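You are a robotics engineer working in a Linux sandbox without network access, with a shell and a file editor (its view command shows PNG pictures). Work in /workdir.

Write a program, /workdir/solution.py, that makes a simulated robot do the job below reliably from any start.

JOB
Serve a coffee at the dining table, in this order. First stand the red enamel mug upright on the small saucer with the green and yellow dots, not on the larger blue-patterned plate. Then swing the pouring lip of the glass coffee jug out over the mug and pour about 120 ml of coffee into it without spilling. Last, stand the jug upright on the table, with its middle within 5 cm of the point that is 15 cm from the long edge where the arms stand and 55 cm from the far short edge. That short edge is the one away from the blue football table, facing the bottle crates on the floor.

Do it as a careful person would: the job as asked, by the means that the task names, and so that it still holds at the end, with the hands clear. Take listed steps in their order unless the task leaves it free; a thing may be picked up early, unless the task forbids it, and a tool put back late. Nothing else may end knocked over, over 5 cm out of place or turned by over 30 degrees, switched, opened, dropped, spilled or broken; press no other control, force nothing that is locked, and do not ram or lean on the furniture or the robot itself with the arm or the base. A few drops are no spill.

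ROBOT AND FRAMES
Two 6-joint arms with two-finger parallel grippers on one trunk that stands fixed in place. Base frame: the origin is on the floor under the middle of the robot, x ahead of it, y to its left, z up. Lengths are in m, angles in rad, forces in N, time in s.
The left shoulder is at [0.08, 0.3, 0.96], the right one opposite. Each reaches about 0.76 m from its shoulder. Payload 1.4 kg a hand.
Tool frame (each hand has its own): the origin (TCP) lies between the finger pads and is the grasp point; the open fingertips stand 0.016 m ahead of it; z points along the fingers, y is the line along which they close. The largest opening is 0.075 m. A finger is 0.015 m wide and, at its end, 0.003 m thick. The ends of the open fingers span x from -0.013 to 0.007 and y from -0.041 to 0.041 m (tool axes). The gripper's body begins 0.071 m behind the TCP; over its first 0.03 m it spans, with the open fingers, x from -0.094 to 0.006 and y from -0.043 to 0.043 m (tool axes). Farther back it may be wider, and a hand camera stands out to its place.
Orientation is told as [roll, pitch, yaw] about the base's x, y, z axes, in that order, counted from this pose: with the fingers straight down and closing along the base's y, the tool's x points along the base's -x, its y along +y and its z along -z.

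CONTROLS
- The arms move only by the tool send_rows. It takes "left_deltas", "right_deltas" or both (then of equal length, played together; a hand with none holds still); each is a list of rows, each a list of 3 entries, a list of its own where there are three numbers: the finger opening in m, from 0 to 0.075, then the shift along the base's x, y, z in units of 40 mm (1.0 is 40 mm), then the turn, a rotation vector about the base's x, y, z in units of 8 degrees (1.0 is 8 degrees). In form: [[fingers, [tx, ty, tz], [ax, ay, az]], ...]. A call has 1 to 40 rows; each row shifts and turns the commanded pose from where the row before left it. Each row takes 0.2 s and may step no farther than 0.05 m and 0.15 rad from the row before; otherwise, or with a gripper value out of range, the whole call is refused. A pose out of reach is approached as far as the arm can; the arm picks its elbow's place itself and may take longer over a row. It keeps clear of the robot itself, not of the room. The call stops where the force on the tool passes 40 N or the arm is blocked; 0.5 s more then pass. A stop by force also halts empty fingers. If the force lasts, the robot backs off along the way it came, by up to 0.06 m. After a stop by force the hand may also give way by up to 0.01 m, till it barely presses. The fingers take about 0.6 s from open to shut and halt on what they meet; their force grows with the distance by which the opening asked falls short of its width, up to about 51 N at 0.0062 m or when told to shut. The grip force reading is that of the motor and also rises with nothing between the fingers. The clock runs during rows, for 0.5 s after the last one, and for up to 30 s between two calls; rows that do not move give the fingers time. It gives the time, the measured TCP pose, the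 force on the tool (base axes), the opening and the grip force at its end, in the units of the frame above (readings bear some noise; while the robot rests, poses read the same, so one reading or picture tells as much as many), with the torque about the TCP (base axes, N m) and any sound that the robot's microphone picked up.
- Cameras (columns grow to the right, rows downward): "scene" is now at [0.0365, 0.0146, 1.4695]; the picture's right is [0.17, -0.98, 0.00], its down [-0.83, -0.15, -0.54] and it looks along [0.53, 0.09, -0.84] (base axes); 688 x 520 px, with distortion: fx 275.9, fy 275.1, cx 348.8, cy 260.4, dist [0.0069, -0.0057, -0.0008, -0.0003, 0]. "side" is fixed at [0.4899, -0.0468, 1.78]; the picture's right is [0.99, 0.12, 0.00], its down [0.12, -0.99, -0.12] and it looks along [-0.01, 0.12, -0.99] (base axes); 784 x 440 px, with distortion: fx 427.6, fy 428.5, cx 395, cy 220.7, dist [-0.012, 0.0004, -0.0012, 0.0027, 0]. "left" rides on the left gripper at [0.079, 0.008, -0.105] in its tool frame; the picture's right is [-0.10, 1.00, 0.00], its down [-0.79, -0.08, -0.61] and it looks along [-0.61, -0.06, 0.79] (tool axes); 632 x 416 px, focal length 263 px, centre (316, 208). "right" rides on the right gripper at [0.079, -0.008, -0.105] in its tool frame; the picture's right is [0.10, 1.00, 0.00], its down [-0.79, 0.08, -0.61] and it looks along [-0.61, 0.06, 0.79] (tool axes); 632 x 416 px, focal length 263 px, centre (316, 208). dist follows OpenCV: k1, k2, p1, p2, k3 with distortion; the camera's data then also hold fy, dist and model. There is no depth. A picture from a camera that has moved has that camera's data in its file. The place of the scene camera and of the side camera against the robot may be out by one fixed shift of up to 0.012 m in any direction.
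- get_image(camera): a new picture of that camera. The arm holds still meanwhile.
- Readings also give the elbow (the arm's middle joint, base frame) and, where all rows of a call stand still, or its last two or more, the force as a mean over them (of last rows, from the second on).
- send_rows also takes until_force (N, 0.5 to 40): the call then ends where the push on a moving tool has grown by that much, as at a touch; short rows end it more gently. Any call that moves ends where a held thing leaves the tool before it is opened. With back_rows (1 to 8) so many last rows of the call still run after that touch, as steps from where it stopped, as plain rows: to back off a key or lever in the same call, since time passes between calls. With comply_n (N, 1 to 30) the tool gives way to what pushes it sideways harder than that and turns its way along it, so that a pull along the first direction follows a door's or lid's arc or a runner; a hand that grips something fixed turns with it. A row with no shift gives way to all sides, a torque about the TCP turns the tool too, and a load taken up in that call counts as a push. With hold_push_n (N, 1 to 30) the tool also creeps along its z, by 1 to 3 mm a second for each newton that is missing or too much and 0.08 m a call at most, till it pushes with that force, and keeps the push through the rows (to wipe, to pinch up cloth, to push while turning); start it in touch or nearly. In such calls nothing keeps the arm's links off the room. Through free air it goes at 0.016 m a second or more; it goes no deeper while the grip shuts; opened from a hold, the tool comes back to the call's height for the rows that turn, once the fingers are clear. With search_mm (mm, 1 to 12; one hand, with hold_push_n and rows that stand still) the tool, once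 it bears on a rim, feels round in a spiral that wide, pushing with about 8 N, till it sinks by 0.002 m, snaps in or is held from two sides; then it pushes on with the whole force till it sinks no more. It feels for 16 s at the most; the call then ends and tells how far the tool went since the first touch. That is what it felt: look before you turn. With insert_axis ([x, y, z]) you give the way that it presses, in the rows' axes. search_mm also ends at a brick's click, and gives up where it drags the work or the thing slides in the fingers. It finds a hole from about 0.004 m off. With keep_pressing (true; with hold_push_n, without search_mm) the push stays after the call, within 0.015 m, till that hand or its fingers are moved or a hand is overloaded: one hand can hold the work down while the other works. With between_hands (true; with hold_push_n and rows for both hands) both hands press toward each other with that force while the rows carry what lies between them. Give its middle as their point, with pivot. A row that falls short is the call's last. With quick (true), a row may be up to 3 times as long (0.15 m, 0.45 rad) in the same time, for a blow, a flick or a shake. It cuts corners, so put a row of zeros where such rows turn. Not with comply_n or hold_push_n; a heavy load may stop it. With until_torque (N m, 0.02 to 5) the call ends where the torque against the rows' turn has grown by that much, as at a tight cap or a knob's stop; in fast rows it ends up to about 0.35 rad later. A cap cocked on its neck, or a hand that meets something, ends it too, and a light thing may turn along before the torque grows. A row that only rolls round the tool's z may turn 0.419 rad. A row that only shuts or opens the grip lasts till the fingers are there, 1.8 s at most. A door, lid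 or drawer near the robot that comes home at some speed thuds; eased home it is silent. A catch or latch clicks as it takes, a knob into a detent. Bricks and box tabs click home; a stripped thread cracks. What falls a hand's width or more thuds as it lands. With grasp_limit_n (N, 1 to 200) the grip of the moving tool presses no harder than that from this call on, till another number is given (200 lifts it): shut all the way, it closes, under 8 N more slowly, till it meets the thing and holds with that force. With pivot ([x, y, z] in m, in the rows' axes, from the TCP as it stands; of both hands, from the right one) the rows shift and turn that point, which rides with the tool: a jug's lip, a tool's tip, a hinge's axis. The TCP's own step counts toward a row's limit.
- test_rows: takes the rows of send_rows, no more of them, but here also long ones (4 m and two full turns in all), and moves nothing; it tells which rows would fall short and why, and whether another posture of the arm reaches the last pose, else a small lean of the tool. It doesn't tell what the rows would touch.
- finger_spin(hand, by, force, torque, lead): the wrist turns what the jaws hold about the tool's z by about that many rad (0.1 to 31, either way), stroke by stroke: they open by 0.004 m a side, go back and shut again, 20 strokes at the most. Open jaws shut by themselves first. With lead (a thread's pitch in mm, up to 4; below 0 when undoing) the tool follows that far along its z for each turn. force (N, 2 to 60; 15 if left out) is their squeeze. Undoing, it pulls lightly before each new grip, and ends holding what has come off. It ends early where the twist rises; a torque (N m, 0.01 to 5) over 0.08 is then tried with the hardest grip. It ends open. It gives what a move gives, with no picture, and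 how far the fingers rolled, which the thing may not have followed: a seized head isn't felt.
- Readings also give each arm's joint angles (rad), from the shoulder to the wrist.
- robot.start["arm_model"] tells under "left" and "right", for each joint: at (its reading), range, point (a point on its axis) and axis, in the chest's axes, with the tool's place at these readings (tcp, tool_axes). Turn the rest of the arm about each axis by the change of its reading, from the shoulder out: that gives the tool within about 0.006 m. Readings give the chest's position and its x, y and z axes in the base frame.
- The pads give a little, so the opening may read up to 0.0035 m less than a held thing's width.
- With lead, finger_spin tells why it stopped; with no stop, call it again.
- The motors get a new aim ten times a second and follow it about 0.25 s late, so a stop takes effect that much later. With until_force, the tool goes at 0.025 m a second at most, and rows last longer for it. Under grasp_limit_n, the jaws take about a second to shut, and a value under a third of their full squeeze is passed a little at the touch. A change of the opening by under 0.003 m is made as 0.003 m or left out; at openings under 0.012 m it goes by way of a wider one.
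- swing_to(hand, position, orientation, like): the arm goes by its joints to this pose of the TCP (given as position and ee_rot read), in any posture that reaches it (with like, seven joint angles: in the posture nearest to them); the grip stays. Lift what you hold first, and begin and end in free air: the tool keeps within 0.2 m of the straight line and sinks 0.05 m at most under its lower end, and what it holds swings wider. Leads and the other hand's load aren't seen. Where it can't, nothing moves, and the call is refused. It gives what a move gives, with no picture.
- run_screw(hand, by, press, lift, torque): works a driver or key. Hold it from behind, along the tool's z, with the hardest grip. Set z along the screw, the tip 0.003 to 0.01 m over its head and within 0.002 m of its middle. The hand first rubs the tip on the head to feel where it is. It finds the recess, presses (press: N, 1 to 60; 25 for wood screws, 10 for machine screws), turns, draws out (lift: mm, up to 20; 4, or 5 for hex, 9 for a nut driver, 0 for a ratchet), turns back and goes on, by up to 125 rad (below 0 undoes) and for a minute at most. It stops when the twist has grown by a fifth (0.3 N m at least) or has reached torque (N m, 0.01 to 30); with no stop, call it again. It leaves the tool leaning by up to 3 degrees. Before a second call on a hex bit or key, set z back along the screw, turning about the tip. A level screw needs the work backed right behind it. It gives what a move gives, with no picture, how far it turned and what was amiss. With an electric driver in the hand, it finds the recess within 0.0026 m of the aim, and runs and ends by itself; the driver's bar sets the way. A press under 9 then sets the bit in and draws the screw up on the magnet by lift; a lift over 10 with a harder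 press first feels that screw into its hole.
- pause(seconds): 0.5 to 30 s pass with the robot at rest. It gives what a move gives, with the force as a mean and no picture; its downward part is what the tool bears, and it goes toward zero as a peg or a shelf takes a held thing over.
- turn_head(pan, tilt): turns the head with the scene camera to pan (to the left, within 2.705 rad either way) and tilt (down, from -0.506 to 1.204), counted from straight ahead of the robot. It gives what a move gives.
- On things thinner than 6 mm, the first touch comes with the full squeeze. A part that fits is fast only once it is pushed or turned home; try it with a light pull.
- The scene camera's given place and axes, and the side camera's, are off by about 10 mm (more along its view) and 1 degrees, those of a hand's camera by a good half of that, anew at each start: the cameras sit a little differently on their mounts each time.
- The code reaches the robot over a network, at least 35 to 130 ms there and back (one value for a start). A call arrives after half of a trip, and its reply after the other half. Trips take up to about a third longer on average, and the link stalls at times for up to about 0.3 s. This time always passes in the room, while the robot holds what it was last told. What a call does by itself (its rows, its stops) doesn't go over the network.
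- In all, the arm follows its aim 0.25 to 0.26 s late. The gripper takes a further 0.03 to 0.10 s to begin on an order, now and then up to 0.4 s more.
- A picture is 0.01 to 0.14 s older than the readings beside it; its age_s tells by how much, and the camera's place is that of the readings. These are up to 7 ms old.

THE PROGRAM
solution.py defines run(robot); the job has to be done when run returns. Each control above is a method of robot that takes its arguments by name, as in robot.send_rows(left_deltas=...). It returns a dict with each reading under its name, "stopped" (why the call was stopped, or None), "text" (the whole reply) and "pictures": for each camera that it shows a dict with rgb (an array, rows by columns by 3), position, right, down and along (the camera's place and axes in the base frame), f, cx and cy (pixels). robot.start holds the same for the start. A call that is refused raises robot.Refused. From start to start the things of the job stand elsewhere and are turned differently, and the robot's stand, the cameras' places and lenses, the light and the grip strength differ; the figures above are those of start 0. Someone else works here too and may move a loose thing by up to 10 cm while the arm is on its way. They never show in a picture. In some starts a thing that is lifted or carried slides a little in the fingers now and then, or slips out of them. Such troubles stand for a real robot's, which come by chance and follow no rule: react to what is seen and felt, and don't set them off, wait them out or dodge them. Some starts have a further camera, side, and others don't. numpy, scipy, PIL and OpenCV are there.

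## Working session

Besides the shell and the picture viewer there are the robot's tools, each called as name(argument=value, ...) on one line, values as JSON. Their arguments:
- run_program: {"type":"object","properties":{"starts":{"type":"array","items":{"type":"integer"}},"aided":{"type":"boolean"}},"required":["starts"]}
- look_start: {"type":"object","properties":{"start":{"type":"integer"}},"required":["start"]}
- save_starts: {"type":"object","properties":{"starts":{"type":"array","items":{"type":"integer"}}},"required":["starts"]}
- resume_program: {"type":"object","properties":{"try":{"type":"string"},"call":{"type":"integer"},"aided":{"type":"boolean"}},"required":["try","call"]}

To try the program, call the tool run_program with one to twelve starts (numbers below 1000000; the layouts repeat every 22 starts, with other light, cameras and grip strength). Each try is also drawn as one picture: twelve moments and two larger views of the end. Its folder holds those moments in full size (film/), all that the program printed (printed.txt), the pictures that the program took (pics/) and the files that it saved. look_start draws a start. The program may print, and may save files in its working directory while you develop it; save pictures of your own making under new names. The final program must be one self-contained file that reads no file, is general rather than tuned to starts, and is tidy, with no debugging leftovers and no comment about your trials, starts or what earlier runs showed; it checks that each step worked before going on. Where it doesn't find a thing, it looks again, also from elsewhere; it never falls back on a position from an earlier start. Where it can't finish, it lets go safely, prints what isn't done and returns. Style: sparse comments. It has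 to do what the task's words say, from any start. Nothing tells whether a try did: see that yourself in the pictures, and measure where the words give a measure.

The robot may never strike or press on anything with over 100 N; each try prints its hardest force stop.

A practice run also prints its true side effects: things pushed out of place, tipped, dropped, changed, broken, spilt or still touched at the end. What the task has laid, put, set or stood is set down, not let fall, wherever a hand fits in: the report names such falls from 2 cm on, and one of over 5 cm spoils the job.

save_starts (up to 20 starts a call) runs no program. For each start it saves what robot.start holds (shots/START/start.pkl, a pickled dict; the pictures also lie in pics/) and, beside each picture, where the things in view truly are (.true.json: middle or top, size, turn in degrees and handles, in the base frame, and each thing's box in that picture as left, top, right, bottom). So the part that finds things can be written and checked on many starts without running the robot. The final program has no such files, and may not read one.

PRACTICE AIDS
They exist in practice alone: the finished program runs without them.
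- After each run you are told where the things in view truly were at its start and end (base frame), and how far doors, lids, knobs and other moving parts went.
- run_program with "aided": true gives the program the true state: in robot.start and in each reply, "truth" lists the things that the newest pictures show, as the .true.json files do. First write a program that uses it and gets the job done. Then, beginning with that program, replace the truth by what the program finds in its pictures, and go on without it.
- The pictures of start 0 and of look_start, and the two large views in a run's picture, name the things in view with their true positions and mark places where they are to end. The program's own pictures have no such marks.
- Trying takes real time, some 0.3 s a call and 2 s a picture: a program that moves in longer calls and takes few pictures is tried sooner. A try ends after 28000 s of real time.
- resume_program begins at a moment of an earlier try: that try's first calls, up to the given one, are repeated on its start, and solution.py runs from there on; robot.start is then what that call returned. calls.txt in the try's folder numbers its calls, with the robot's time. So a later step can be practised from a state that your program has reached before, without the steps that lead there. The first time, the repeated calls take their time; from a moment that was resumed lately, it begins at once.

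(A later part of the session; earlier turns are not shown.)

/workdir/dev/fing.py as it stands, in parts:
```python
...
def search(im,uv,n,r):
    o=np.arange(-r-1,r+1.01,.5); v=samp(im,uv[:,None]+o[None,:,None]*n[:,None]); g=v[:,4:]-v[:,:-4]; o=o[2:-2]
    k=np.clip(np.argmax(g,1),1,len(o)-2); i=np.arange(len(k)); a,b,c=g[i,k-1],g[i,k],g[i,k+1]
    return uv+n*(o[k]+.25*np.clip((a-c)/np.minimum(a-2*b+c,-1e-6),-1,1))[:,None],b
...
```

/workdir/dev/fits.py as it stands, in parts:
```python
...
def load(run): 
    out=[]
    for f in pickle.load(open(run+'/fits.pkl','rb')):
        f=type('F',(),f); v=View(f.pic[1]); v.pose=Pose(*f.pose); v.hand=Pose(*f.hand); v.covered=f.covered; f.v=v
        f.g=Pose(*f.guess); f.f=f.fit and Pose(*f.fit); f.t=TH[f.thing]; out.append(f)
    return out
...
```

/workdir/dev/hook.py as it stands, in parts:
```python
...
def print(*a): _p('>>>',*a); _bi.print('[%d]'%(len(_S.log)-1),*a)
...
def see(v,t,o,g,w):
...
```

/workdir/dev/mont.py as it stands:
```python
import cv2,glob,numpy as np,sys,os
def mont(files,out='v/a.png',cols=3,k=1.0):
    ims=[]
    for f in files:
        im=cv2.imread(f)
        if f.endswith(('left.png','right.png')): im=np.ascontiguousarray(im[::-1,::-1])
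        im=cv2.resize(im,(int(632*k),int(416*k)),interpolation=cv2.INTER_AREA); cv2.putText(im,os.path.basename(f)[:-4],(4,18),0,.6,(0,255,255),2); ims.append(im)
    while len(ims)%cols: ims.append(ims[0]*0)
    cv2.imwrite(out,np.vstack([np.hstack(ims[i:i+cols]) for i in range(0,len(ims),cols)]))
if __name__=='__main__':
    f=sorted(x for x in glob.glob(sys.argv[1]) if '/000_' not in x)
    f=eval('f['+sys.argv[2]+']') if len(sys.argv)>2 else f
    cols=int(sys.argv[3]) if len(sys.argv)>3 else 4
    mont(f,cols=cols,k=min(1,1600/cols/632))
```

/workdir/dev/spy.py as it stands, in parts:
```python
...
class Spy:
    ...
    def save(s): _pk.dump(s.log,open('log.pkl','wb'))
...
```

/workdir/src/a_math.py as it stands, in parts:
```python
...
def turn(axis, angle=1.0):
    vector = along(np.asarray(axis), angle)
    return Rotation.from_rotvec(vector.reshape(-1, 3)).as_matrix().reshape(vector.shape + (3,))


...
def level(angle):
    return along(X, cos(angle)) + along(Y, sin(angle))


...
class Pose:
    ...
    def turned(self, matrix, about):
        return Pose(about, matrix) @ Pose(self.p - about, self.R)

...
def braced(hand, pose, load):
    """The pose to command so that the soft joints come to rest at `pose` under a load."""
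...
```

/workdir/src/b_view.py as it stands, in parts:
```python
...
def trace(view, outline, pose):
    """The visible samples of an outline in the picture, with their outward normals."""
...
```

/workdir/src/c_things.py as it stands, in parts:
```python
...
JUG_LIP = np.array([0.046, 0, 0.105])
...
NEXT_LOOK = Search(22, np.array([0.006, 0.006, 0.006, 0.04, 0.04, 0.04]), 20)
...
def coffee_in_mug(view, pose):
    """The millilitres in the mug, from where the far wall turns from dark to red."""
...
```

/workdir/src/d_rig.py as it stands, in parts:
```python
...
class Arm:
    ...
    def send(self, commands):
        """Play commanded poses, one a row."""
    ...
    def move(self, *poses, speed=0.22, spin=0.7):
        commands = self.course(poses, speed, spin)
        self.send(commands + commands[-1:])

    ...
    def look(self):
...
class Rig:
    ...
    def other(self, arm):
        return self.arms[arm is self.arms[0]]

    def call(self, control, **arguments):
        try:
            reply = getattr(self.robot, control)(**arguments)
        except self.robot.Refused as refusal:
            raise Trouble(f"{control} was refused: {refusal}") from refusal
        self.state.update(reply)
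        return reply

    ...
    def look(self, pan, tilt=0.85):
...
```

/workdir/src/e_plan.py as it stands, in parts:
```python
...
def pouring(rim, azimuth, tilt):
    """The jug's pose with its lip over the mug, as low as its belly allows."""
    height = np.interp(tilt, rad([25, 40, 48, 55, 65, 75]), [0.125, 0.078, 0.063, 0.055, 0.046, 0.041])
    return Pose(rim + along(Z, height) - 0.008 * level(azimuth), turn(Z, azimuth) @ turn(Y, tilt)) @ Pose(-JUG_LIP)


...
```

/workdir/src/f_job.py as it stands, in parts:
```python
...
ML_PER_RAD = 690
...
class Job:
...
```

```bash
cd /workdir && cat runs/042_start12/trace.txt | cut -c1-190 | tail -75; echo; sed -n 1,45p runs/042_start15/trace.txt | cut -c1-190
```

```text
[26 32s] carried left w 0.006 err [2 0 9] [-0. -1.  1.] gap 4 F [-0.1, 0.4, -1.2]
[28 37s]   see mug q0.65 [ -9   5 -21] y-2 t5.4
[28 37s]   see saucer q0.70 [ -2 -15  -2] y0 t1.2 [ 0 15 46]
[33 42s]   see mug q0.71 [ 5  1 -1] y0 t1.2
[33 42s]   see saucer q0.76 [0 0 0] y0 t1.2 [-1  2  4]
[40 56s] survey mug(0.546 0.066 0.768 y-171 t0) saucer(0.544 0.068 0.760 y0 t0) jug(0.713 -0.195 0.760 y-3 t0) goal [ 0.582 -0.306] depth 44.7
[40 56s] plan right cost 2.3 az 60 dip 0
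[40 56s] shift jug right cost 6.4 dip 41 head -14 -> (0.702 -0.195 0.760 y27 t0) False
[42 64s]   see jug q0.62 [ -4 -11 -10] y0 t3.2
[46 68s]   see jug q0.58 [ 3 -3  1] y3 t2.8
[50 72s]   see jug q0.61 [1 0 0] y1 t2.5
[54 76s]   see jug q0.52 [1 0 1] y0 t2.4
[56 78s]   see jug q0.36 [-4  1  0] y1 t2.0
[56 78s] took jug right w 0.0091 off [6 3 1] [-0. -0. -0.]
[57 83s] carried right w 0.0082 err [-3 -1  4] [-0.  0. -0.] gap 5 F [-10.0, -1.5, 0.5]
[61 92s] survey mug(0.545 0.066 0.768 y-171 t0) saucer(0.543 0.068 0.760 y0 t0) jug(0.696 -0.194 0.760 y36 t0) goal [ 0.582 -0.306] depth 45.9
[61 92s] plan right cost 2.4 az 60 dip 0
[63 101s]   see jug q0.60 [  9 -13 -12] y-3 t3.9
[66 105s]   see jug q0.62 [0 1 2] y2 t3.7
[68 107s]   see jug q0.50 [ 0 -2  0] y0 t4.1
[71 109s]   see jug q0.44 [2 0 0] y1 t4.2
[73 111s]   see jug q0.43 [-1  1  3] y1 t2.1
[73 111s] took jug right w 0.0149 off [3 5 1] [-1.  0. -1.]
[74 119s] carried right w 0.0146 err [ 2 -1 10] [ 1. -1. -0.] gap 48 F [0.4, 0.1, -5.7]
[77 126s] in hand q0.40 w 0.0144 [ 4 -3 -1] [1. 0. 2.]
[78 126s]   see mug q0.74 [ 18 -12  15] y3 t4.9
[78 126s]   ml 0.0
[78 126s]   lip q0.63 [  6 -10 117] tilt 24.9 guess 26.3 
[80 130s]   see mug q0.78 [ 1 -1 -1] y0 t4.9
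[80 130s]   ml 0.0
[80 130s]   lip q0.60 [-2 -8 81] tilt 44.8 guess 43.7 
[82 131s]   see mug q0.78 [ 0  0 -1] y0 t5.0
[82 131s]   ml 0.0
[82 131s]   lip q0.65 [-4 -6 71] tilt 46.6 guess 45.9 
[82 131s] dose 65 had 0.0 onset 56.5 rest 44.8 felt 46.3 seen 46.6 true None w 0.0144 gap 41
[84 136s]   see mug q0.76 [0 0 0] y0 t4.7
[84 136s]   ml 70.6
[84 136s]   lip q0.67 [-6  0 67] tilt 47.0 guess 47.2 
[86 137s]   see mug q0.75 [0 0 0] y0 t4.7
[86 137s]   ml 72.2
[86 137s]   lip q0.62 [-6 -9 60] tilt 51.8 guess 51.8 
[86 137s] dose 50.0 had 72.2 onset 61.9 rest 49.9 felt 51.6 seen 51.8 true None w 0.0144 gap 45
[88 141s]   see mug q0.74 [0 0 0] y0 t4.8
[88 141s]   ml 117.9
[89 141s] in hand q0.36 w 0.0144 [ 3 -3 -3] [-0. -1.  2.]
[92 159s] carried right w 0.0144 err [0 0 4] [ 0. -0. -0.] gap 4 F [-0.1, 0.3, 1.5]
[96 168s] survey mug(0.546 0.066 0.768 y-171 t0) saucer(0.543 0.067 0.760 y0 t0) jug(0.722 -0.308 0.760 y6 t0) goal [ 0.582 -0.306] depth 33.4
[96 168s] shift jug right cost 2.8 dip 41 head 17 -> (0.596 -0.304 0.760 y6 t0) True
[98 174s]   see jug q0.64 [ 0 -8 -7] y2 t2.0
[102 178s]   see jug q0.69 [ 3 -1  1] y1 t1.6
[105 181s]   see jug q0.57 [1 0 0] y-1 t1.6
[109 185s]   see jug q0.45 [ 1 -3  2] y-1 t2.4
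[111 187s]   see FAIL jug q0.29
[111 187s] >>> the jug is not where it was expected
[115 195s] survey mug(0.546 0.066 0.768 y-171 t0) saucer(0.543 0.068 0.760 y0 t0) jug(0.713 -0.306 0.760 y-3 t0) goal [ 0.582 -0.306] depth 32.7
[115 195s] shift jug right cost 2.1 dip 41 head -14 -> (0.596 -0.307 0.760 y-3 t0) True
[117 201s]   see jug q0.69 [ -4 -11 -10] y1 t3.1
[120 205s]   see jug q0.70 [ 2 -3  2] y0 t2.9
[123 208s]   see jug q0.64 [2 0 0] y0 t2.4
[127 211s]   see jug q0.50 [1 0 0] y0 t2.7
[129 213s]   see jug q0.36 [-4 -2  1] y-1 t1.6
[129 213s] took jug right w 0.0089 off [7 4 1] [0. 1. 2.]
[130 217s] !! [('stopp', 'stopped in row 12 (right hand): the held thing left the tool; the commanded pose is now the measured one')]
[130 217s] >>> the right arm stopped: stopped in row 12 (right hand): the held thing left the tool; the commanded pose is now the measured one
[134 224s] survey mug(0.545 0.066 0.768 y-171 t0) saucer(0.543 0.068 0.760 y0 t0) jug(0.691 -0.324 0.760 y-12 t0) goal [ 0.582 -0.306] depth 32.6
[134 224s] shift jug right cost 2.0 dip 41 head -23 -> (0.595 -0.309 0.760 y-12 t0) True
[136 230s]   see jug q0.69 [ -5 -10 -10] y3 t3.3
[139 234s]   see jug q0.68 [ 2 -3  1] y0 t3.1
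[143 237s]   see jug q0.58 [2 0 1] y0 t2.6
[146 240s]   see jug q0.55 [1 0 0] y0 t2.4
[148 242s]   see jug q0.38 [-6 -1  0] y-1 t2.4
[148 242s] took jug right w 0.0091 off [7 4 1] [ 0. -0.  1.]
[149 247s] carried right w 0.0072 err [ 0 -2  8] [-0. -0.  0.] gap 8 F [1.1, -1.0, 3.3]
[153 255s] survey mug(0.545 0.066 0.768 y-171 t0) saucer(0.543 0.068 0.760 y0 t0) jug(0.602 -0.316 0.760 y-6 t0) goal [ 0.582 -0.306] depth 31.8
[153 255s] >>> END cpu 26 ml [0, 72] 118

[5 4s] mount left q0.87
[10 9s] mount right q0.92
[12 11s] table (0.906 -0.136 0.760 y1 t0) q0.37
[13 11s] survey mug(0.551 0.200 0.760 y27 t0) saucer(0.553 0.030 0.760 y0 t0) jug(0.651 -0.300 0.760 y-15 t0) goal [ 0.638 -0.309] depth 47.6
[13 11s] shift mug left cost 0.1 dip 50 head -81 -> (0.553 0.030 0.768 y12 t0) True
[15 18s]   see mug q0.70 [-1 -7  6] y-3 t2.2
[19 23s]   see FAIL mug q0.12
[19 23s] >>> the mug is not where it was expected
[22 31s] survey mug(0.591 0.169 0.760 y30 t0) saucer(0.551 0.030 0.760 y0 t0) jug(0.651 -0.300 0.760 y-15 t0) goal [ 0.638 -0.309] depth 47.7
[22 31s] shift mug left cost 0.2 dip 50 head 18 -> (0.551 0.030 0.768 y15 t0) True
[24 37s]   see mug q0.64 [  3 -20  14] y5 t4.8
[28 41s]   see mug q0.63 [-2 -1 -1] y0 t5.0
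[31 44s]   see mug q0.50 [-1  4  0] y-1 t5.1
[33 45s]   see mug q0.43 [-1  1 -1] y0 t4.2
[35 48s]   see mug q0.46 [-3  0  1] y0 t5.4
[35 48s] took mug left w 0.0065 off [ 3 -3 -1] [-0.  1.  0.]
[36 51s] !! [('stopp', 'stopped in row 13 (left hand): the held thing left the tool; the commanded pose is now the measured one')]
[36 51s] >>> the left arm stopped: stopped in row 13 (left hand): the held thing left the tool; the commanded pose is now the measured one
[40 59s] survey mug(0.605 0.144 0.760 y-39 t0) saucer(0.550 0.030 0.760 y0 t0) jug(0.651 -0.300 0.760 y-15 t0) goal [ 0.638 -0.309] depth 47.7
[40 59s] shift mug left cost 0.3 dip 50 head -41 -> (0.550 0.030 0.768 y-24 t0) True
[42 65s]   see mug q0.68 [  1 -15  12] y-3 t3.4
[46 70s]   see mug q0.64 [-4 -1 -1] y0 t3.4
[49 73s]   see mug q0.57 [-1  2 -1] y0 t3.3
[52 75s]   see mug q0.52 [-2  0  0] y0 t3.5
[54 78s]   see mug q0.46 [3 5 0] y0 t3.6
[54 78s] took mug left w 0.0056 off [ 4 -3  1] [ 0. -0.  0.]
[55 83s] carried left w 0.0047 err [ 1  2 -5] [-0.  1. -0.] gap 18 F [1.7, 0.0, -2.7]
[57 88s]   see mug q0.68 [  6   9 -15] y-1 t4.9
[57 88s]   see saucer q0.72 [  3 -13   8] y0 t1.9 [ 0 13 29]
[61 92s]   see mug q0.62 [ 3 -6  2] y0 t4.6
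[61 92s]   see saucer q0.74 [ 0  2 -1] y0 t1.7 [ 4 -7 12]
[64 94s]   see mug q0.69 [-1  0  1] y0 t1.1
[64 94s]   see saucer q0.74 [ 0 -1  1] y0 t1.5 [-1  0  8]
[71 110s] survey mug(0.562 0.028 0.768 y-27 t0) saucer(0.549 0.030 0.760 y0 t0) jug(0.651 -0.301 0.760 y-15 t0) goal [ 0.638 -0.309] depth 47.7
[71 110s] plan right cost 2.8 az 60 dip 7
[71 110s] shift jug right cost 1.3 dip 48 head -10 -> (0.651 -0.301 0.760 y20 t0) True
[73 117s]   see jug q0.60 [ -8 -10   2] y-4 t1.3
[77 121s]   see jug q0.59 [-6 -2  2] y1 t1.9
[80 124s]   see jug q0.67 [ 5 -1 -2] y3 t1.6
[84 128s]   see jug q0.57 [0 1 0] y-1 t1.7
[86 130s]   see jug q0.40 [-5  1  0] y0 t1.6
[86 130s] took jug right w 0.0063 off [ 4 -2 -2] [0. 0. 1.]
[87 136s] carried right w 0.0063 err [-3  2  0] [-0.  1. -0.] gap 4 F [-1.1, 1.3, 0.9]
[91 143s] survey mug(0.563 0.028 0.768 y-27 t0) saucer(0.556 0.031 0.760 y-27 t0) jug(0.640 -0.296 0.760 y15 t0) goal [ 0.638 -0.309] depth 47.3
[91 143s] plan right cost 2.8 az 60 dip 7
```

View /workdir/runs/042_start12/film.png

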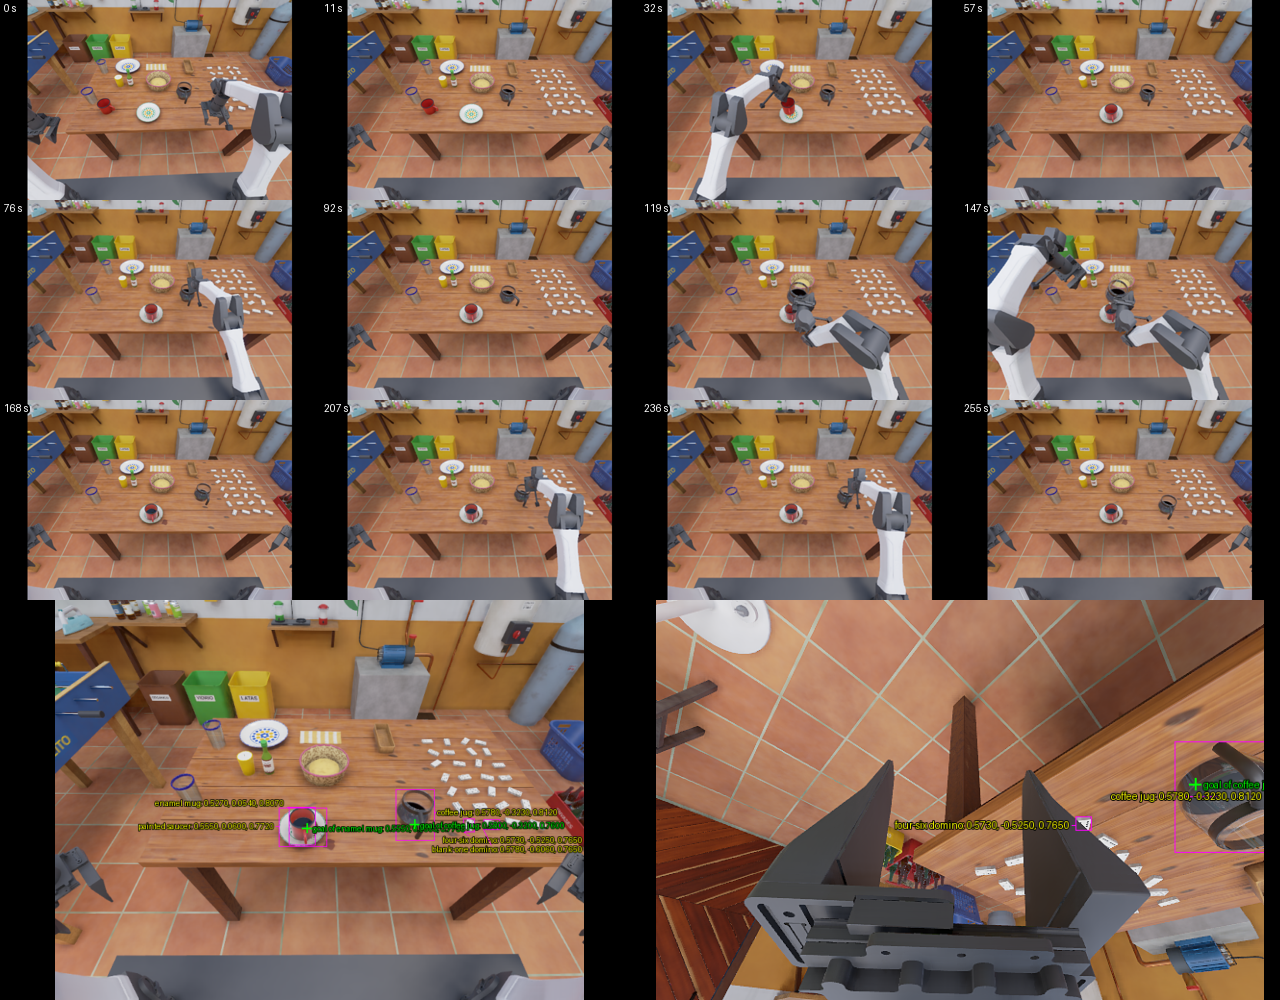

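```bash
cd /workdir && ls runs/042_start12/film runs/042_start12/pics | head -80; cat dev/show.py; python3 dev/show.py runs/042_start12 82 84 86 88
```

```text
runs/042_start12/film:
00_0s.png
01_11s.png
02_32s.png
03_57s.png
04_76s.png
05_92s.png
06_119s.png
07_147s.png
08_168s.png
09_207s.png
10_236s.png
11_255s.png

runs/042_start12/pics:
000_left.json
000_left.png
000_right.json
000_right.png
000_scene.json
000_scene.png
000_side.json
000_side.png
001_left.json
001_left.png
003_left.json
003_left.png
005_left.json
005_left.png
006_right.json
006_right.png
009_right.json
009_right.png
011_right.json
011_right.png
013_scene.json
013_scene.png
014_scene.json
014_scene.png
017_left.json
017_left.png
020_left.json
020_left.png
022_left.json
022_left.png
026_left.json
026_left.png
028_left.json
028_left.png
032_right.json
032_right.png
038_right.json
038_right.png
047_scene.json
047_scene.png
050_right.json
050_right.png
054_right.json
054_right.png
059_right.json
059_right.png
064_right.json
064_right.png
066_right.json
066_right.png
073_scene.json
073_scene.png
076_right.json
076_right.png
079_right.json
079_right.png
082_right.json
082_right.png
085_right.json
085_right.png
087_right.json
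087_right.png
093_right.json
093_right.png
094_left.json
import sys,pickle,glob; sys.path.insert(0,'dev')
from mont import mont
def files(run):
    L=[e for e in pickle.load(open(run+'/log.pkl','rb')) if e[0]!='note']
    fs=sorted(x for x in glob.glob(run+'/pics/*.png') if '/000_' not in x)
    return dict(zip([i for i,e in enumerate(L) if e[0]=='pic'],fs))
out=[]
for a in sys.argv[1:]:
    if a.startswith('runs'): m=files(a)
    else: out.append(m[int(a)])
cols=2 if len(out) in(2,4) else 3 if len(out)<10 else 4
mont(out,cols=cols,k=min(1.1,1600/cols/632))
```

View /workdir/v/a.png

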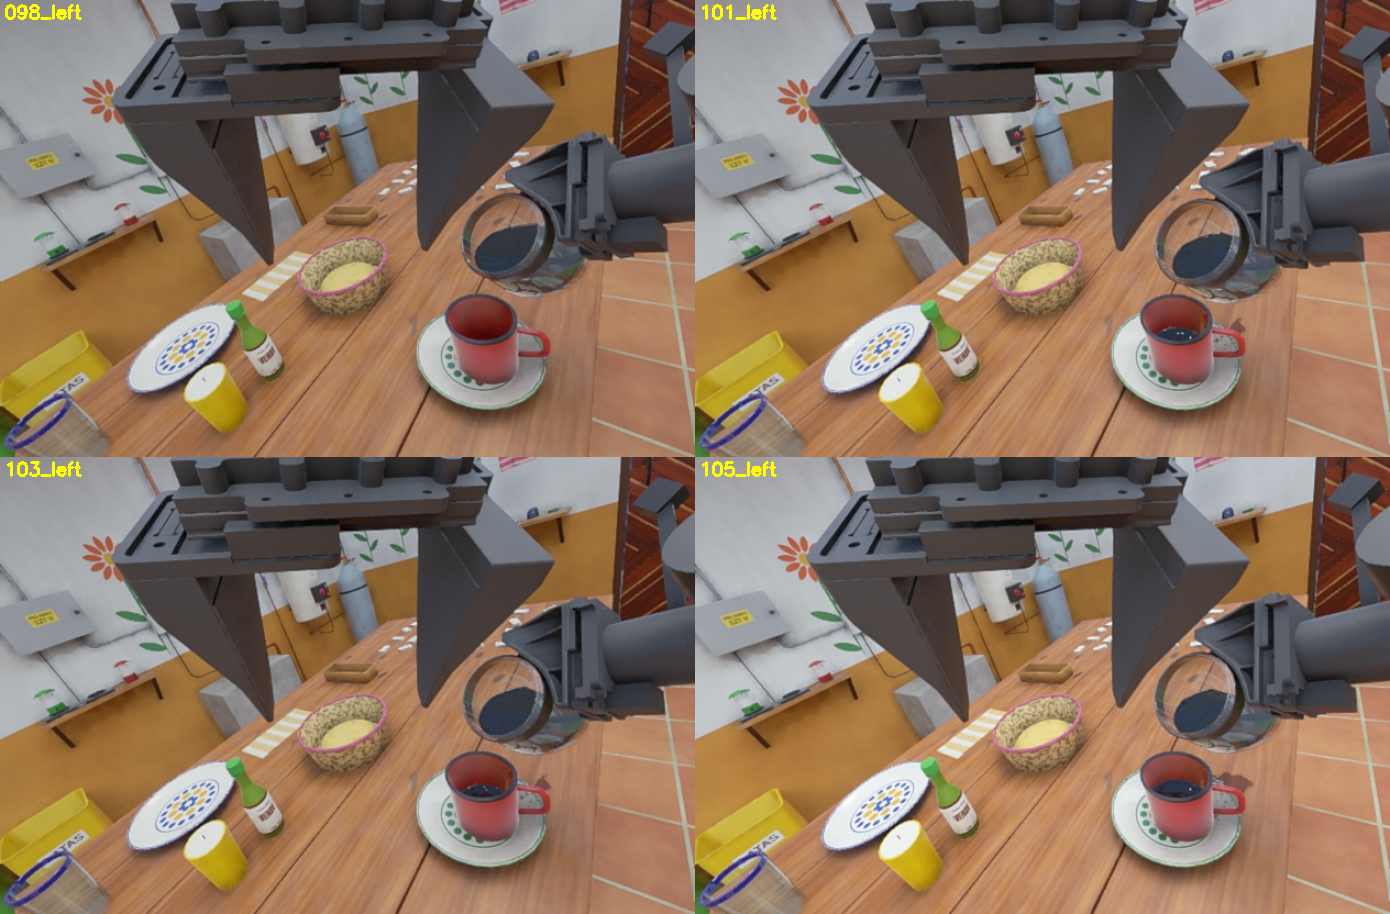

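```bash
cd /workdir && cat > dev/spots.py <<'EOF'
import sys,glob; sys.path.insert(0,'dev')
import numpy as np, cv2, pickle, re
from PIL import Image, ImageDraw
# crop of the last scene picture around the mug
tiles=[]
for run in sys.argv[1:]:
    L=pickle.load(open(run+'/log.pkl','rb'))
    pics=[e[1]['pictures']['scene'] for e in L if e[0]=='pic' and 'scene' in e[1]['pictures']]
    tr=[l for l in open(run+'/trace.txt') if 'survey' in l][-1]
    m=re.search(r'mug\(([-\d.]+) ([-\d.]+)',tr); p=np.array([float(m[1]),float(m[2]),0.77])
    P=pics[-1]; d=p-np.array(P['position']); z=d@P['along']
    u=P['cx']+P['f']*(d@P['right'])/z; v=P['cy']+P['f']*(d@P['down'])/z
    im=Image.fromarray(np.uint8(P['rgb'])).crop((int(u-55),int(v-50),int(u+55),int(v+50))).resize((385,350),Image.BICUBIC)
    ImageDraw.Draw(im).text((3,3),run[5:],fill=(255,255,0)); tiles.append(im)
c=4; r=(len(tiles)+c-1)//c; M=Image.new('RGB',(385*c,350*r))
for i,t in enumerate(tiles): M.paste(t,(385*(i%c),350*(i//c)))
M.save('v/a.png')
EOF
python3 dev/spots.py runs/042_start* $(for d in runs/025_start* runs/026_start*; do [ -f $d/trace.txt ] && echo $d; done | head -8); grep -h -E "dose|depth" runs/042_start*/trace.txt | grep dose
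```

```text
[82 131s] dose 65 had 0.0 onset 56.5 rest 44.8 felt 46.3 seen 46.6 true None w 0.0144 gap 41
[86 137s] dose 50.0 had 72.2 onset 61.9 rest 49.9 felt 51.6 seen 51.8 true None w 0.0144 gap 45
[86 142s] dose 65 had 0.0 onset 51.2 rest 40.1 felt 32.6 seen 41.0 true None w 0.0152 gap 45
[90 148s] dose 65 had 54.4 onset 56.6 rest 44.6 felt 36.5 seen 44.4 true None w 0.0152 gap 49
[96 156s] dose 12.0 had 110.3 onset 62.0 rest 50.0 felt 41.1 seen 50.4 true None w 0.0152 gap 35
[114 183s] dose 65 had 0.0 onset 54.1 rest 42.4 felt 42.3 seen 40.6 true None w 0.0149 gap 39
[118 189s] dose 65 had 55.8 onset 59.5 rest 47.5 felt 47.1 seen 43.9 true None w 0.0148 gap 46
[90 137s] dose 65 had 0.0 onset 51.7 rest 39.9 felt 38.6 seen 35.7 true None w 0.0146 gap 39
[96 145s] dose 65 had 56.8 onset 57.1 rest 45.1 felt 43.9 seen 39.5 true None w 0.0146 gap 39
```

View /workdir/v/a.png

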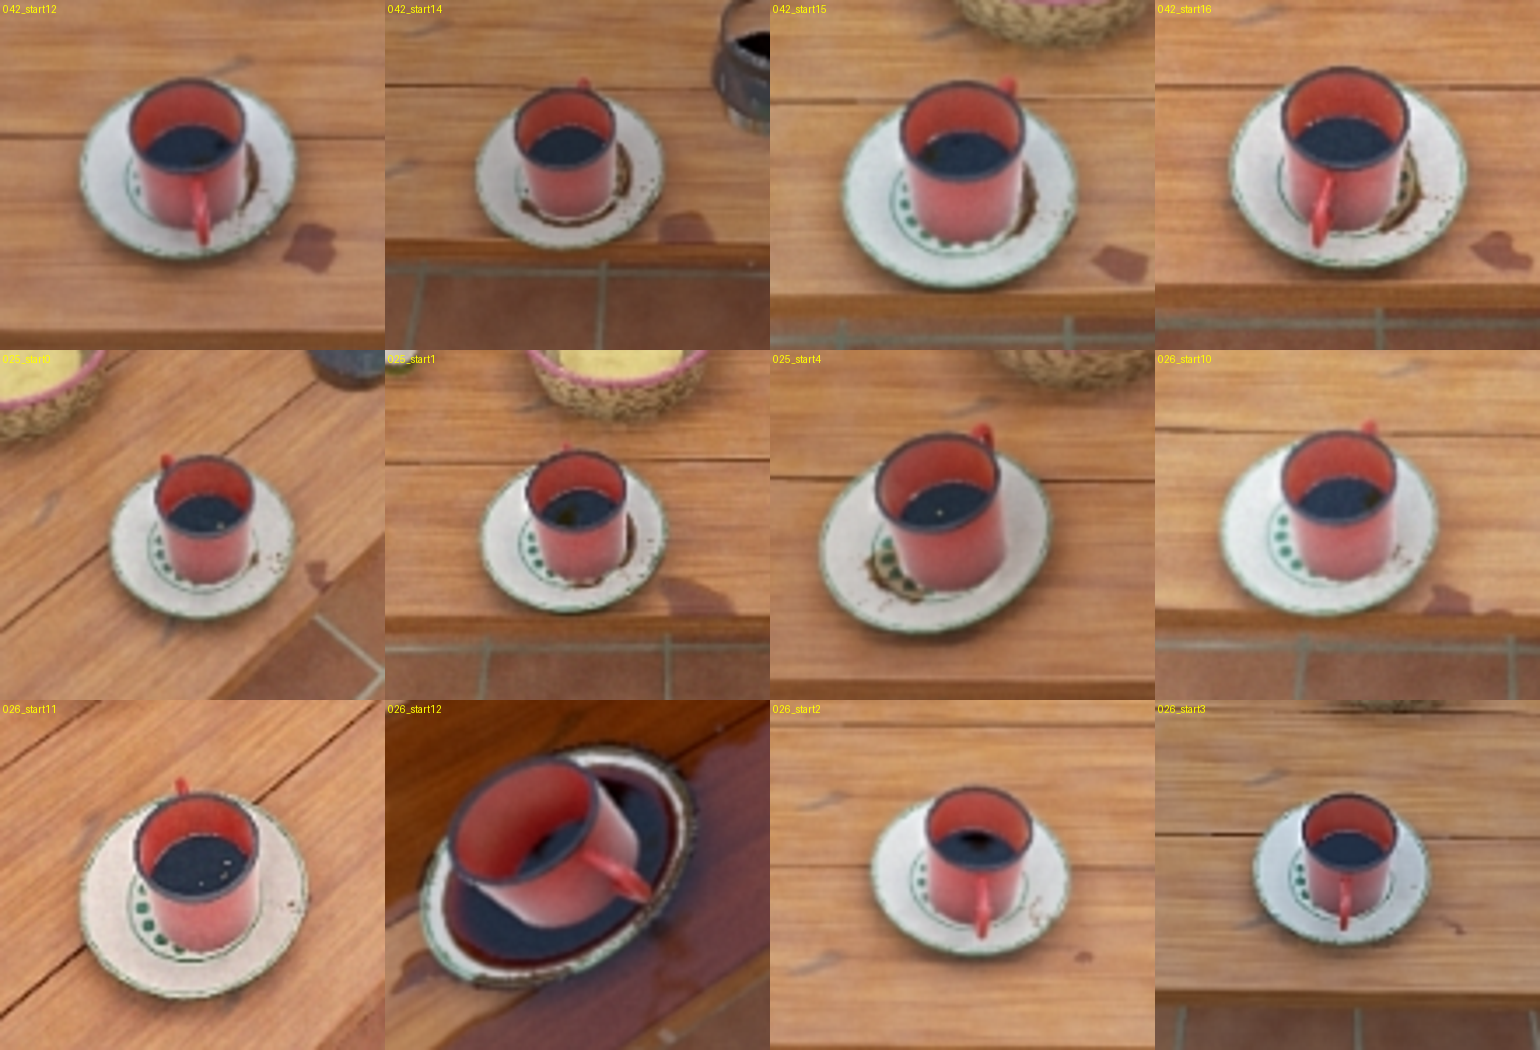

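```bash
cd /workdir && for d in runs/025_start* runs/026_start*; do echo == $d; grep -h -E "dose|  ml" $d/trace.txt | awk '{$1="";$2="";print}' | uniq | tr '\n' '|' | cut -c1-520; echo; done; sed -n '/def dose/,/def put_jug/p' runs/026_start3/solution.py; python3 dev/spots.py runs/026_start{5,6,7,8,9} runs/025_start*
```

```text
== runs/025_start0
  ml 0.0|  dose 70 had 0.0 onset 50.9 rest 38.9 felt 37.6 seen 41.7 true 40 w 0.0159 gap 51|  ml 72.7|  dose 47.0 had 72.7 onset 56.7 rest 44.7 felt 42.1 seen 52.0 true 44 w 0.0159 gap 42|  ml 113.1|

== runs/025_start1
  ml 0.0|  dose 70 had 0.0 onset 54.5 rest 42.5 felt 42.5 seen 47.1 true 46 w 0.0155 gap 35|  ml 78.7|  ml 78.1|  dose 42.0 had 78.1 onset 60.4 rest 48.4 felt 47.9 seen 52.2 true 52 w 0.0155 gap 38|  ml 109.0|  ml 110.0|  ml 107.8|  ml 108.6|  dose 11.0 had 108.6 onset 63.8 rest 51.8 felt 50.3 seen 54.1 true 54 w 0.0155 gap 25|  ml 122.6|

== runs/025_start4
  ml 0.0|  dose 70 had 0.0 onset 52.4 rest 40.4 felt 35.2 seen 44.5 true 42 w 0.0156 gap 42|  ml 76.1|  ml 76.3|  ml 77.0|  dose 43.0 had 77.0 onset 58.2 rest 46.2 felt 40.9 seen 51.6 true 47 w 0.0156 gap 40|  ml 120.0|

== runs/026_start10
  ml 0.0|  dose 70 had 0.0 onset 57.9 rest 47.4 felt 47.1 seen 47.4 true 46 w 0.0159 gap 37|  ml 50.8|  ml 56.4|  ml 56.8|  dose 63.0 had 56.8 onset 63.8 rest 51.8 felt 52.1 seen 51.4 true 51 w 0.0156 gap 44|  ml 101.6|  ml 103.7|  ml 104.1|  ml 104.3|  dose 16.0 had 104.3 onset 69.0 rest 57.0 felt 55.8 seen 53.9 true 53 w 0.0156 gap 27|  ml 116.1|

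== runs/026_start11
  ml 0.0|  dose 70 had 0.0 onset 62.3 rest 51.6 felt 50.4 seen 51.6 true 51 w 0.0155 gap 40|  ml 121.8|

== runs/026_start12
  ml 10.5|

== runs/026_start2
  ml 0.0|  dose 70 had 0.0 onset 57.5 rest 46.5 felt 40.0 seen 46.5 true 49 w 0.0165 gap 41|  ml 93.9|  ml 92.5|  ml 92.9|  dose 27.0 had 92.9 onset 63.4 rest 51.4 felt 44.3 seen 52.3 true 53 w 0.0162 gap 34|  ml 123.3|

== runs/026_start3
  ml 0.0|  dose 70 had 0.0 onset 57.8 rest 44.0 felt 45.0 seen 44.0 true 47 w 0.0155 gap 41|  ml 92.3|  ml 91.6|  dose 28.0 had 91.6 onset 63.6 rest 51.6 felt 51.8 seen 51.7 true 54 w 0.0155 gap 33|  ml 117.0|

== runs/026_start5
  ml 0.0|  dose 70 had 0.0 onset 56.3 rest 43.3 felt 47.1 seen 43.3 true 46 w 0.0159 gap 36|  ml 121.5|

== runs/026_start6
  ml 0.0|  dose 70 had 0.0 onset 55.5 rest 43.9 felt 40.7 seen 43.9 true 43 w 0.0157 gap 39|  ml 66.3|  ml 79.4|  dose 41.0 had 79.4 onset 61.3 rest 49.3 felt 45.9 seen 49.6 true 48 w 0.0157 gap 41|  ml 111.3|

== runs/026_start7
  ml 0.0|  dose 70 had 0.0 onset 56.0 rest 44.5 felt 45.2 seen 44.5 true 45 w 0.0156 gap 42|  ml 81.7|  ml 82.5|  dose 37.0 had 82.5 onset 61.8 rest 49.8 felt 50.6 seen 50.6 true 50 w 0.0156 gap 43|  ml 112.8|

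== runs/026_start8
  ml 0.0|  dose 70 had 0.0 onset 58.3 rest 44.6 felt 47.8 seen 44.6 true 45 w 0.0159 gap 31|  ml 80.6|  ml 79.7|  dose 40.0 had 79.7 onset 64.1 rest 52.1 felt 55.6 seen 51.7 true 53 w 0.0159 gap 36|  ml 115.5|

== runs/026_start9
  ml 0.0|  dose 70 had 0.0 onset 55.1 rest 43.1 felt 47.5 seen 43.1 true 46 w 0.0157 gap 39|  ml 124.5|

    def dose(self, arm, held, azimuth, rest, amount):
        """Tip briskly past the onset, since a trickle would run down the glass; pour on evenly; tip back."""
        start = self.onset + rad(4.5)
        peak = start + amount / ML_PER_RAD
        rows = np.cumsum([0, 3, 1 + int(amount / 8), 3, 2])
        tilts = np.interp(np.arange(rows[-1]) + 1, rows, [rest, start, peak, rest, rest])
        lip = (arm.aim @ held.inverse)(JUG_LIP)
        drop = pouring(lip, azimuth, tilts)(JUG_LIP) - pouring(lip, azimuth, rest)(JUG_LIP)
        arm.send(braced(arm.hand, arm.aim.turned(turn(level(azimuth + pi / 2), tilts - rest), lip) + drop, arm.load))
        self.onset += amount / ML_PER_RAD

    def put_jug(self, plan, held, offset):
```

View /workdir/v/a.png

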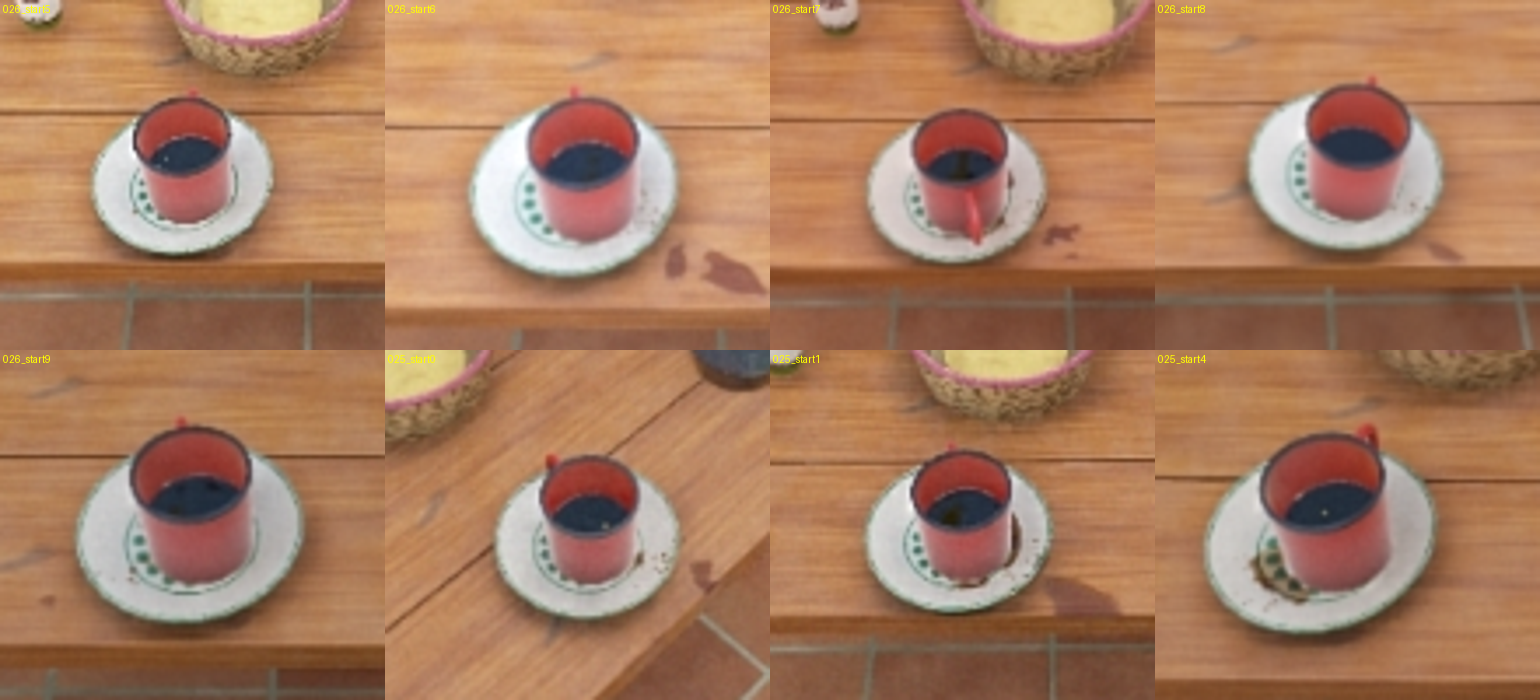

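```bash
cd /workdir && sed -n 86,95p runs/042_start16/calls.txt | cut -c1-150; cat mk; python3 - <<'EOF'
import pickle
L=pickle.load(open('/workdir/runs/042_start16/log.pkl','rb'))
for i in range(88,94): print(i,L[i][0],L[i][1].get('time'))
print(L[91][1]['text'][:900])
EOF
```

```text
86 134.9 s get_image
87 136.2 s send_rows
88 136.2 s get_image
89 137.4 s send_rows
90 137.4 s get_image
91 141.7 s send_rows
92 141.8 s get_image
93 143.7 s send_rows
94 143.7 s get_image
95 145.0 s send_rows
cd /workdir; cat src/[a-f]_*.py $@ > solution.py
88 pic None
89 send_rows 137.4
90 pic None
91 send_rows 141.7
92 pic None
93 send_rows 143.7
time: 141.7
left_position: [0.5551, 0.1377, 1.1103]
left_ee_rot: [0.97, -0.32, -2.388]
left_contact_force: [-4.1, 1.4, -1.9]
left_mean force: [-3.95, 0.58, -2.17]
left_ft_torque: [0.01, 0.0, 0.05]
left_width: 0.0745
left_gripper_force: 0.1
left_joint angles: [0.178, 0.302, 0.0, 1.3, 0.737, 0.883, -1.738]
left_elbow: [0.157, 0.283, 1.212]
right_position: [0.5267, -0.1335, 0.9808]
right_ee_rot: [-1.091, 0.536, 1.622]
right_contact_force: [4.0, 4.1, -6.6]
right_mean force: [5.41, 5.01, -7.45]
right_ft_torque: [-0.22, -0.05, 0.0]
right_width: 0.0146
right_gripper_force: 50.1
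right_joint angles: [0.642, 0.394, 0.0, 2.0, -0.243, 2.334, -1.737]
right_elbow: [0.1571, -0.227, 1.204]
right joints allow a turn about the tool's z of: [3.84, -0.175]
chest position: [0.0, -0.0, 0.9599]
chest axes: [[1.0, 0.0, -0.0001], [0.0, 1.0, 0.0], [0.0001, 0.0, 1.0]]
head pan, tilt: [-0.002, 0.848]
```

```bash
cd /workdir && cat > dev/replay.py <<'EOF'

class Replay:
    def __init__(s,robot,run,n):
        s._r=robot; s._log=_pk.load(open('/workdir/'+run+'/log.pkl','rb')); s._n=n; s._i=0; s.start=s._log[0][1]; s.Refused=robot.Refused
    def __getattr__(s,name):
        def g(**k):
            s._i+=1
            if s._i>s._n: return getattr(s._r,name)(**k)
            kind,d=s._log[s._i]
            assert kind==('pic' if name=='get_image' else name),(s._i,kind,name)
            if name=='send_rows':
                for key in k:
                    a,b=[np.array([[r[0],*r[1],*r[2]] for r in x[key]]) for x in (k,d['args'])]
                    if a.shape!=b.shape or abs(a-b).max()>0.02: _bi.print('replay differs at',s._i)
            return {x:y for x,y in d.items() if x!='args'}
        return g
_ARGS=open('/workdir/dev/replay.txt').read().split('\n')
_run2=run
def run(robot):
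    r,n=_ARGS[0].split(); _run2(Replay(robot,r,int(n)))
EOF
cat > dev/e14.py <<'EOF'

class Done(BaseException): pass
def _exp(self,arm,held,azimuth,rest,amount):
    watcher=self.rig.other(arm); had=self.poured; onset=self.onset; mug=_SEEN['mug']; out=[]
    for head,ramp,n,up,down in eval(_ARGS[1]):
        start=onset+rad(head); peak=start+rad(ramp)
        rows=np.cumsum([0,up,n,down,2]); tilts=np.interp(np.arange(rows[-1])+1,rows+np.array([0,0,1e-6,0,0]),[rest,start,peak,rest,rest])
        lip=(arm.aim@held.inverse)(JUG_LIP)
        drop=pouring(lip,azimuth,tilts)(JUG_LIP)-pouring(lip,azimuth,rest)(JUG_LIP)
        arm.send(braced(arm.hand,arm.aim.turned(turn(level(azimuth+pi/2),tilts-rest),lip)+drop,arm.load))
        self.rig.call('pause',seconds=1.0)
        v=watcher.look(); mug=see(v,self.mug,self.mug.body,mug,NEXT_LOOK); ml=coffee_in_mug(v,mug)
        out.append(round(ml-had,1)); onset+=(ml-had)/ML_PER_RAD; had=ml
        new=onset-rad(12); arm.move(arm.aim.turned(turn(level(azimuth+pi/2),new-rest),lip)+(pouring(lip,azimuth,new)(JUG_LIP)-pouring(lip,azimuth,rest)(JUG_LIP)),speed=0.05,spin=0.2); rest=new
    _bi.print(_ARGS[1],out); raise Done
Job.dose=_exp
Job.put_jug=lambda *a:None
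_run3=run
def run(robot):
    try: _run3(robot)
    except Done: pass
EOF
cat > dev/rp.sh <<'EOF'
cd /workdir; printf '%s %s\n%s\n' "$1" "$2" "$4" > dev/replay.txt; ./mk dev/hook.py dev/replay.py $3
EOF
chmod +x dev/rp.sh; dev/rp.sh runs/042_start16 90 dev/e14.py "[(7.5,4.5,4,3,3),(7.5,0,0,3,3),(7.5,1,1,3,3)]"
```

```text
(no output)
```

resume_program(try="runs/042_start16", call=90)

```text
start 16: the program ran to its end; ended at 167 s after 12 calls; force stops 0; side effects: coffee maker jug tipped; coffee maker jug is still touched; picture: runs/043_start16/film.png
truly, at the start (base frame, m): enamel mug middle [0.551, 0.201, 0.799], turned 127.0 degrees; painted saucer middle [0.559, -0.03, 0.772], turned 180.0 degrees; coffee jug middle [0.592, -0.32, 0.812], turned -178.0 degrees; dining table top [0.9, -0.15, 0.76], turned 0.0 degrees; four-six domino middle [0.623, -0.525, 0.765], turned 146.0 degrees; blue-rimmed glass middle [0.725, 0.47, 0.818], turned 10.0 degrees; six-six domino middle [0.702, -0.514, 0.765], turned -169.0 degrees; blank-one domino middle [0.628, -0.606, 0.765], turned -111.0 degrees; one-three domino middle [0.71, -0.598, 0.765], turned 95.0 degrees
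truly, at the end (base frame, m): enamel mug middle [0.536, -0.022, 0.807], turned 165.0 degrees; painted saucer middle [0.559, -0.03, 0.772], turned 180.0 degrees; coffee jug middle [0.508, -0.114, 0.923], turned -29.0 degrees; dining table top [0.9, -0.15, 0.76], turned 0.0 degrees; palm basket middle [0.9, -0.122, 0.796], turned 0.0 degrees; tostada middle [0.9, -0.122, 0.783], turned -180.0 degrees; tostada middle [0.9, -0.122, 0.779], turned 0.0 degrees; tostada middle [0.9, -0.122, 0.775], turned 36.0 degrees; tostada middle [0.9, -0.122, 0.771], turned -144.0 degrees; green chilli sauce bottle middle [0.9, 0.108, 0.837], turned -90.0 degrees
[(7.5,4.5,4,3,3),(7.5,0,0,3,3),(7.5,1,1,3,3)] [np.float64(70.4), np.float64(7.9), np.float64(21.6)]
[102] END cpu 13 ml [] 0
```

```bash
cd /workdir && cat > dev/wv.py <<'EOF'
import sys,pickle; import numpy as np
from PIL import Image, ImageDraw
# crops of the watcher's last pictures around the mug: wv.py n runs...
import re
n=int(sys.argv[1]); rows=[]
for run in sys.argv[2:]:
    L=pickle.load(open(run+'/log.pkl','rb'))
    tr=[l for l in open(run+'/trace.txt') if 'survey' in l][-1]
    m=re.search(r'mug\(([-\d.]+) ([-\d.]+)',tr); p=np.array([float(m[1]),float(m[2]),0.79])
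    idx=[int(re.match(r'\[(\d+)',l)[1]) for l in open(run+'/trace.txt') if '  ml ' in l][-n:]
    row=[]
    for i in idx:
        P=list(L[i][1]['pictures'].values())[0]; d=p-np.array(P['position']); z=d@P['along']
        u=P['cx']+P['f']*(d@P['right'])/z; v=P['cy']+P['f']*(d@P['down'])/z
        im=Image.fromarray(np.uint8(P['rgb'])).crop((int(u-105),int(v-105),int(u+105),int(v+105))).rotate(180).resize((380,380),Image.BICUBIC)
        ImageDraw.Draw(im).text((3,3),run[5:]+' %d'%i,fill=(255,255,0)); row.append(im)
    rows+=row
c=4 if n in(1,2,4) else 3; M=Image.new('RGB',(380*c,380*((len(rows)+c-1)//c)))
for i,t in enumerate(rows): M.paste(t,(380*(i%c),380*(i//c)))
M.save('v/a.png')
EOF
python3 dev/wv.py 3 runs/043_start16 runs/042_start16
```

```text
(no output)
```

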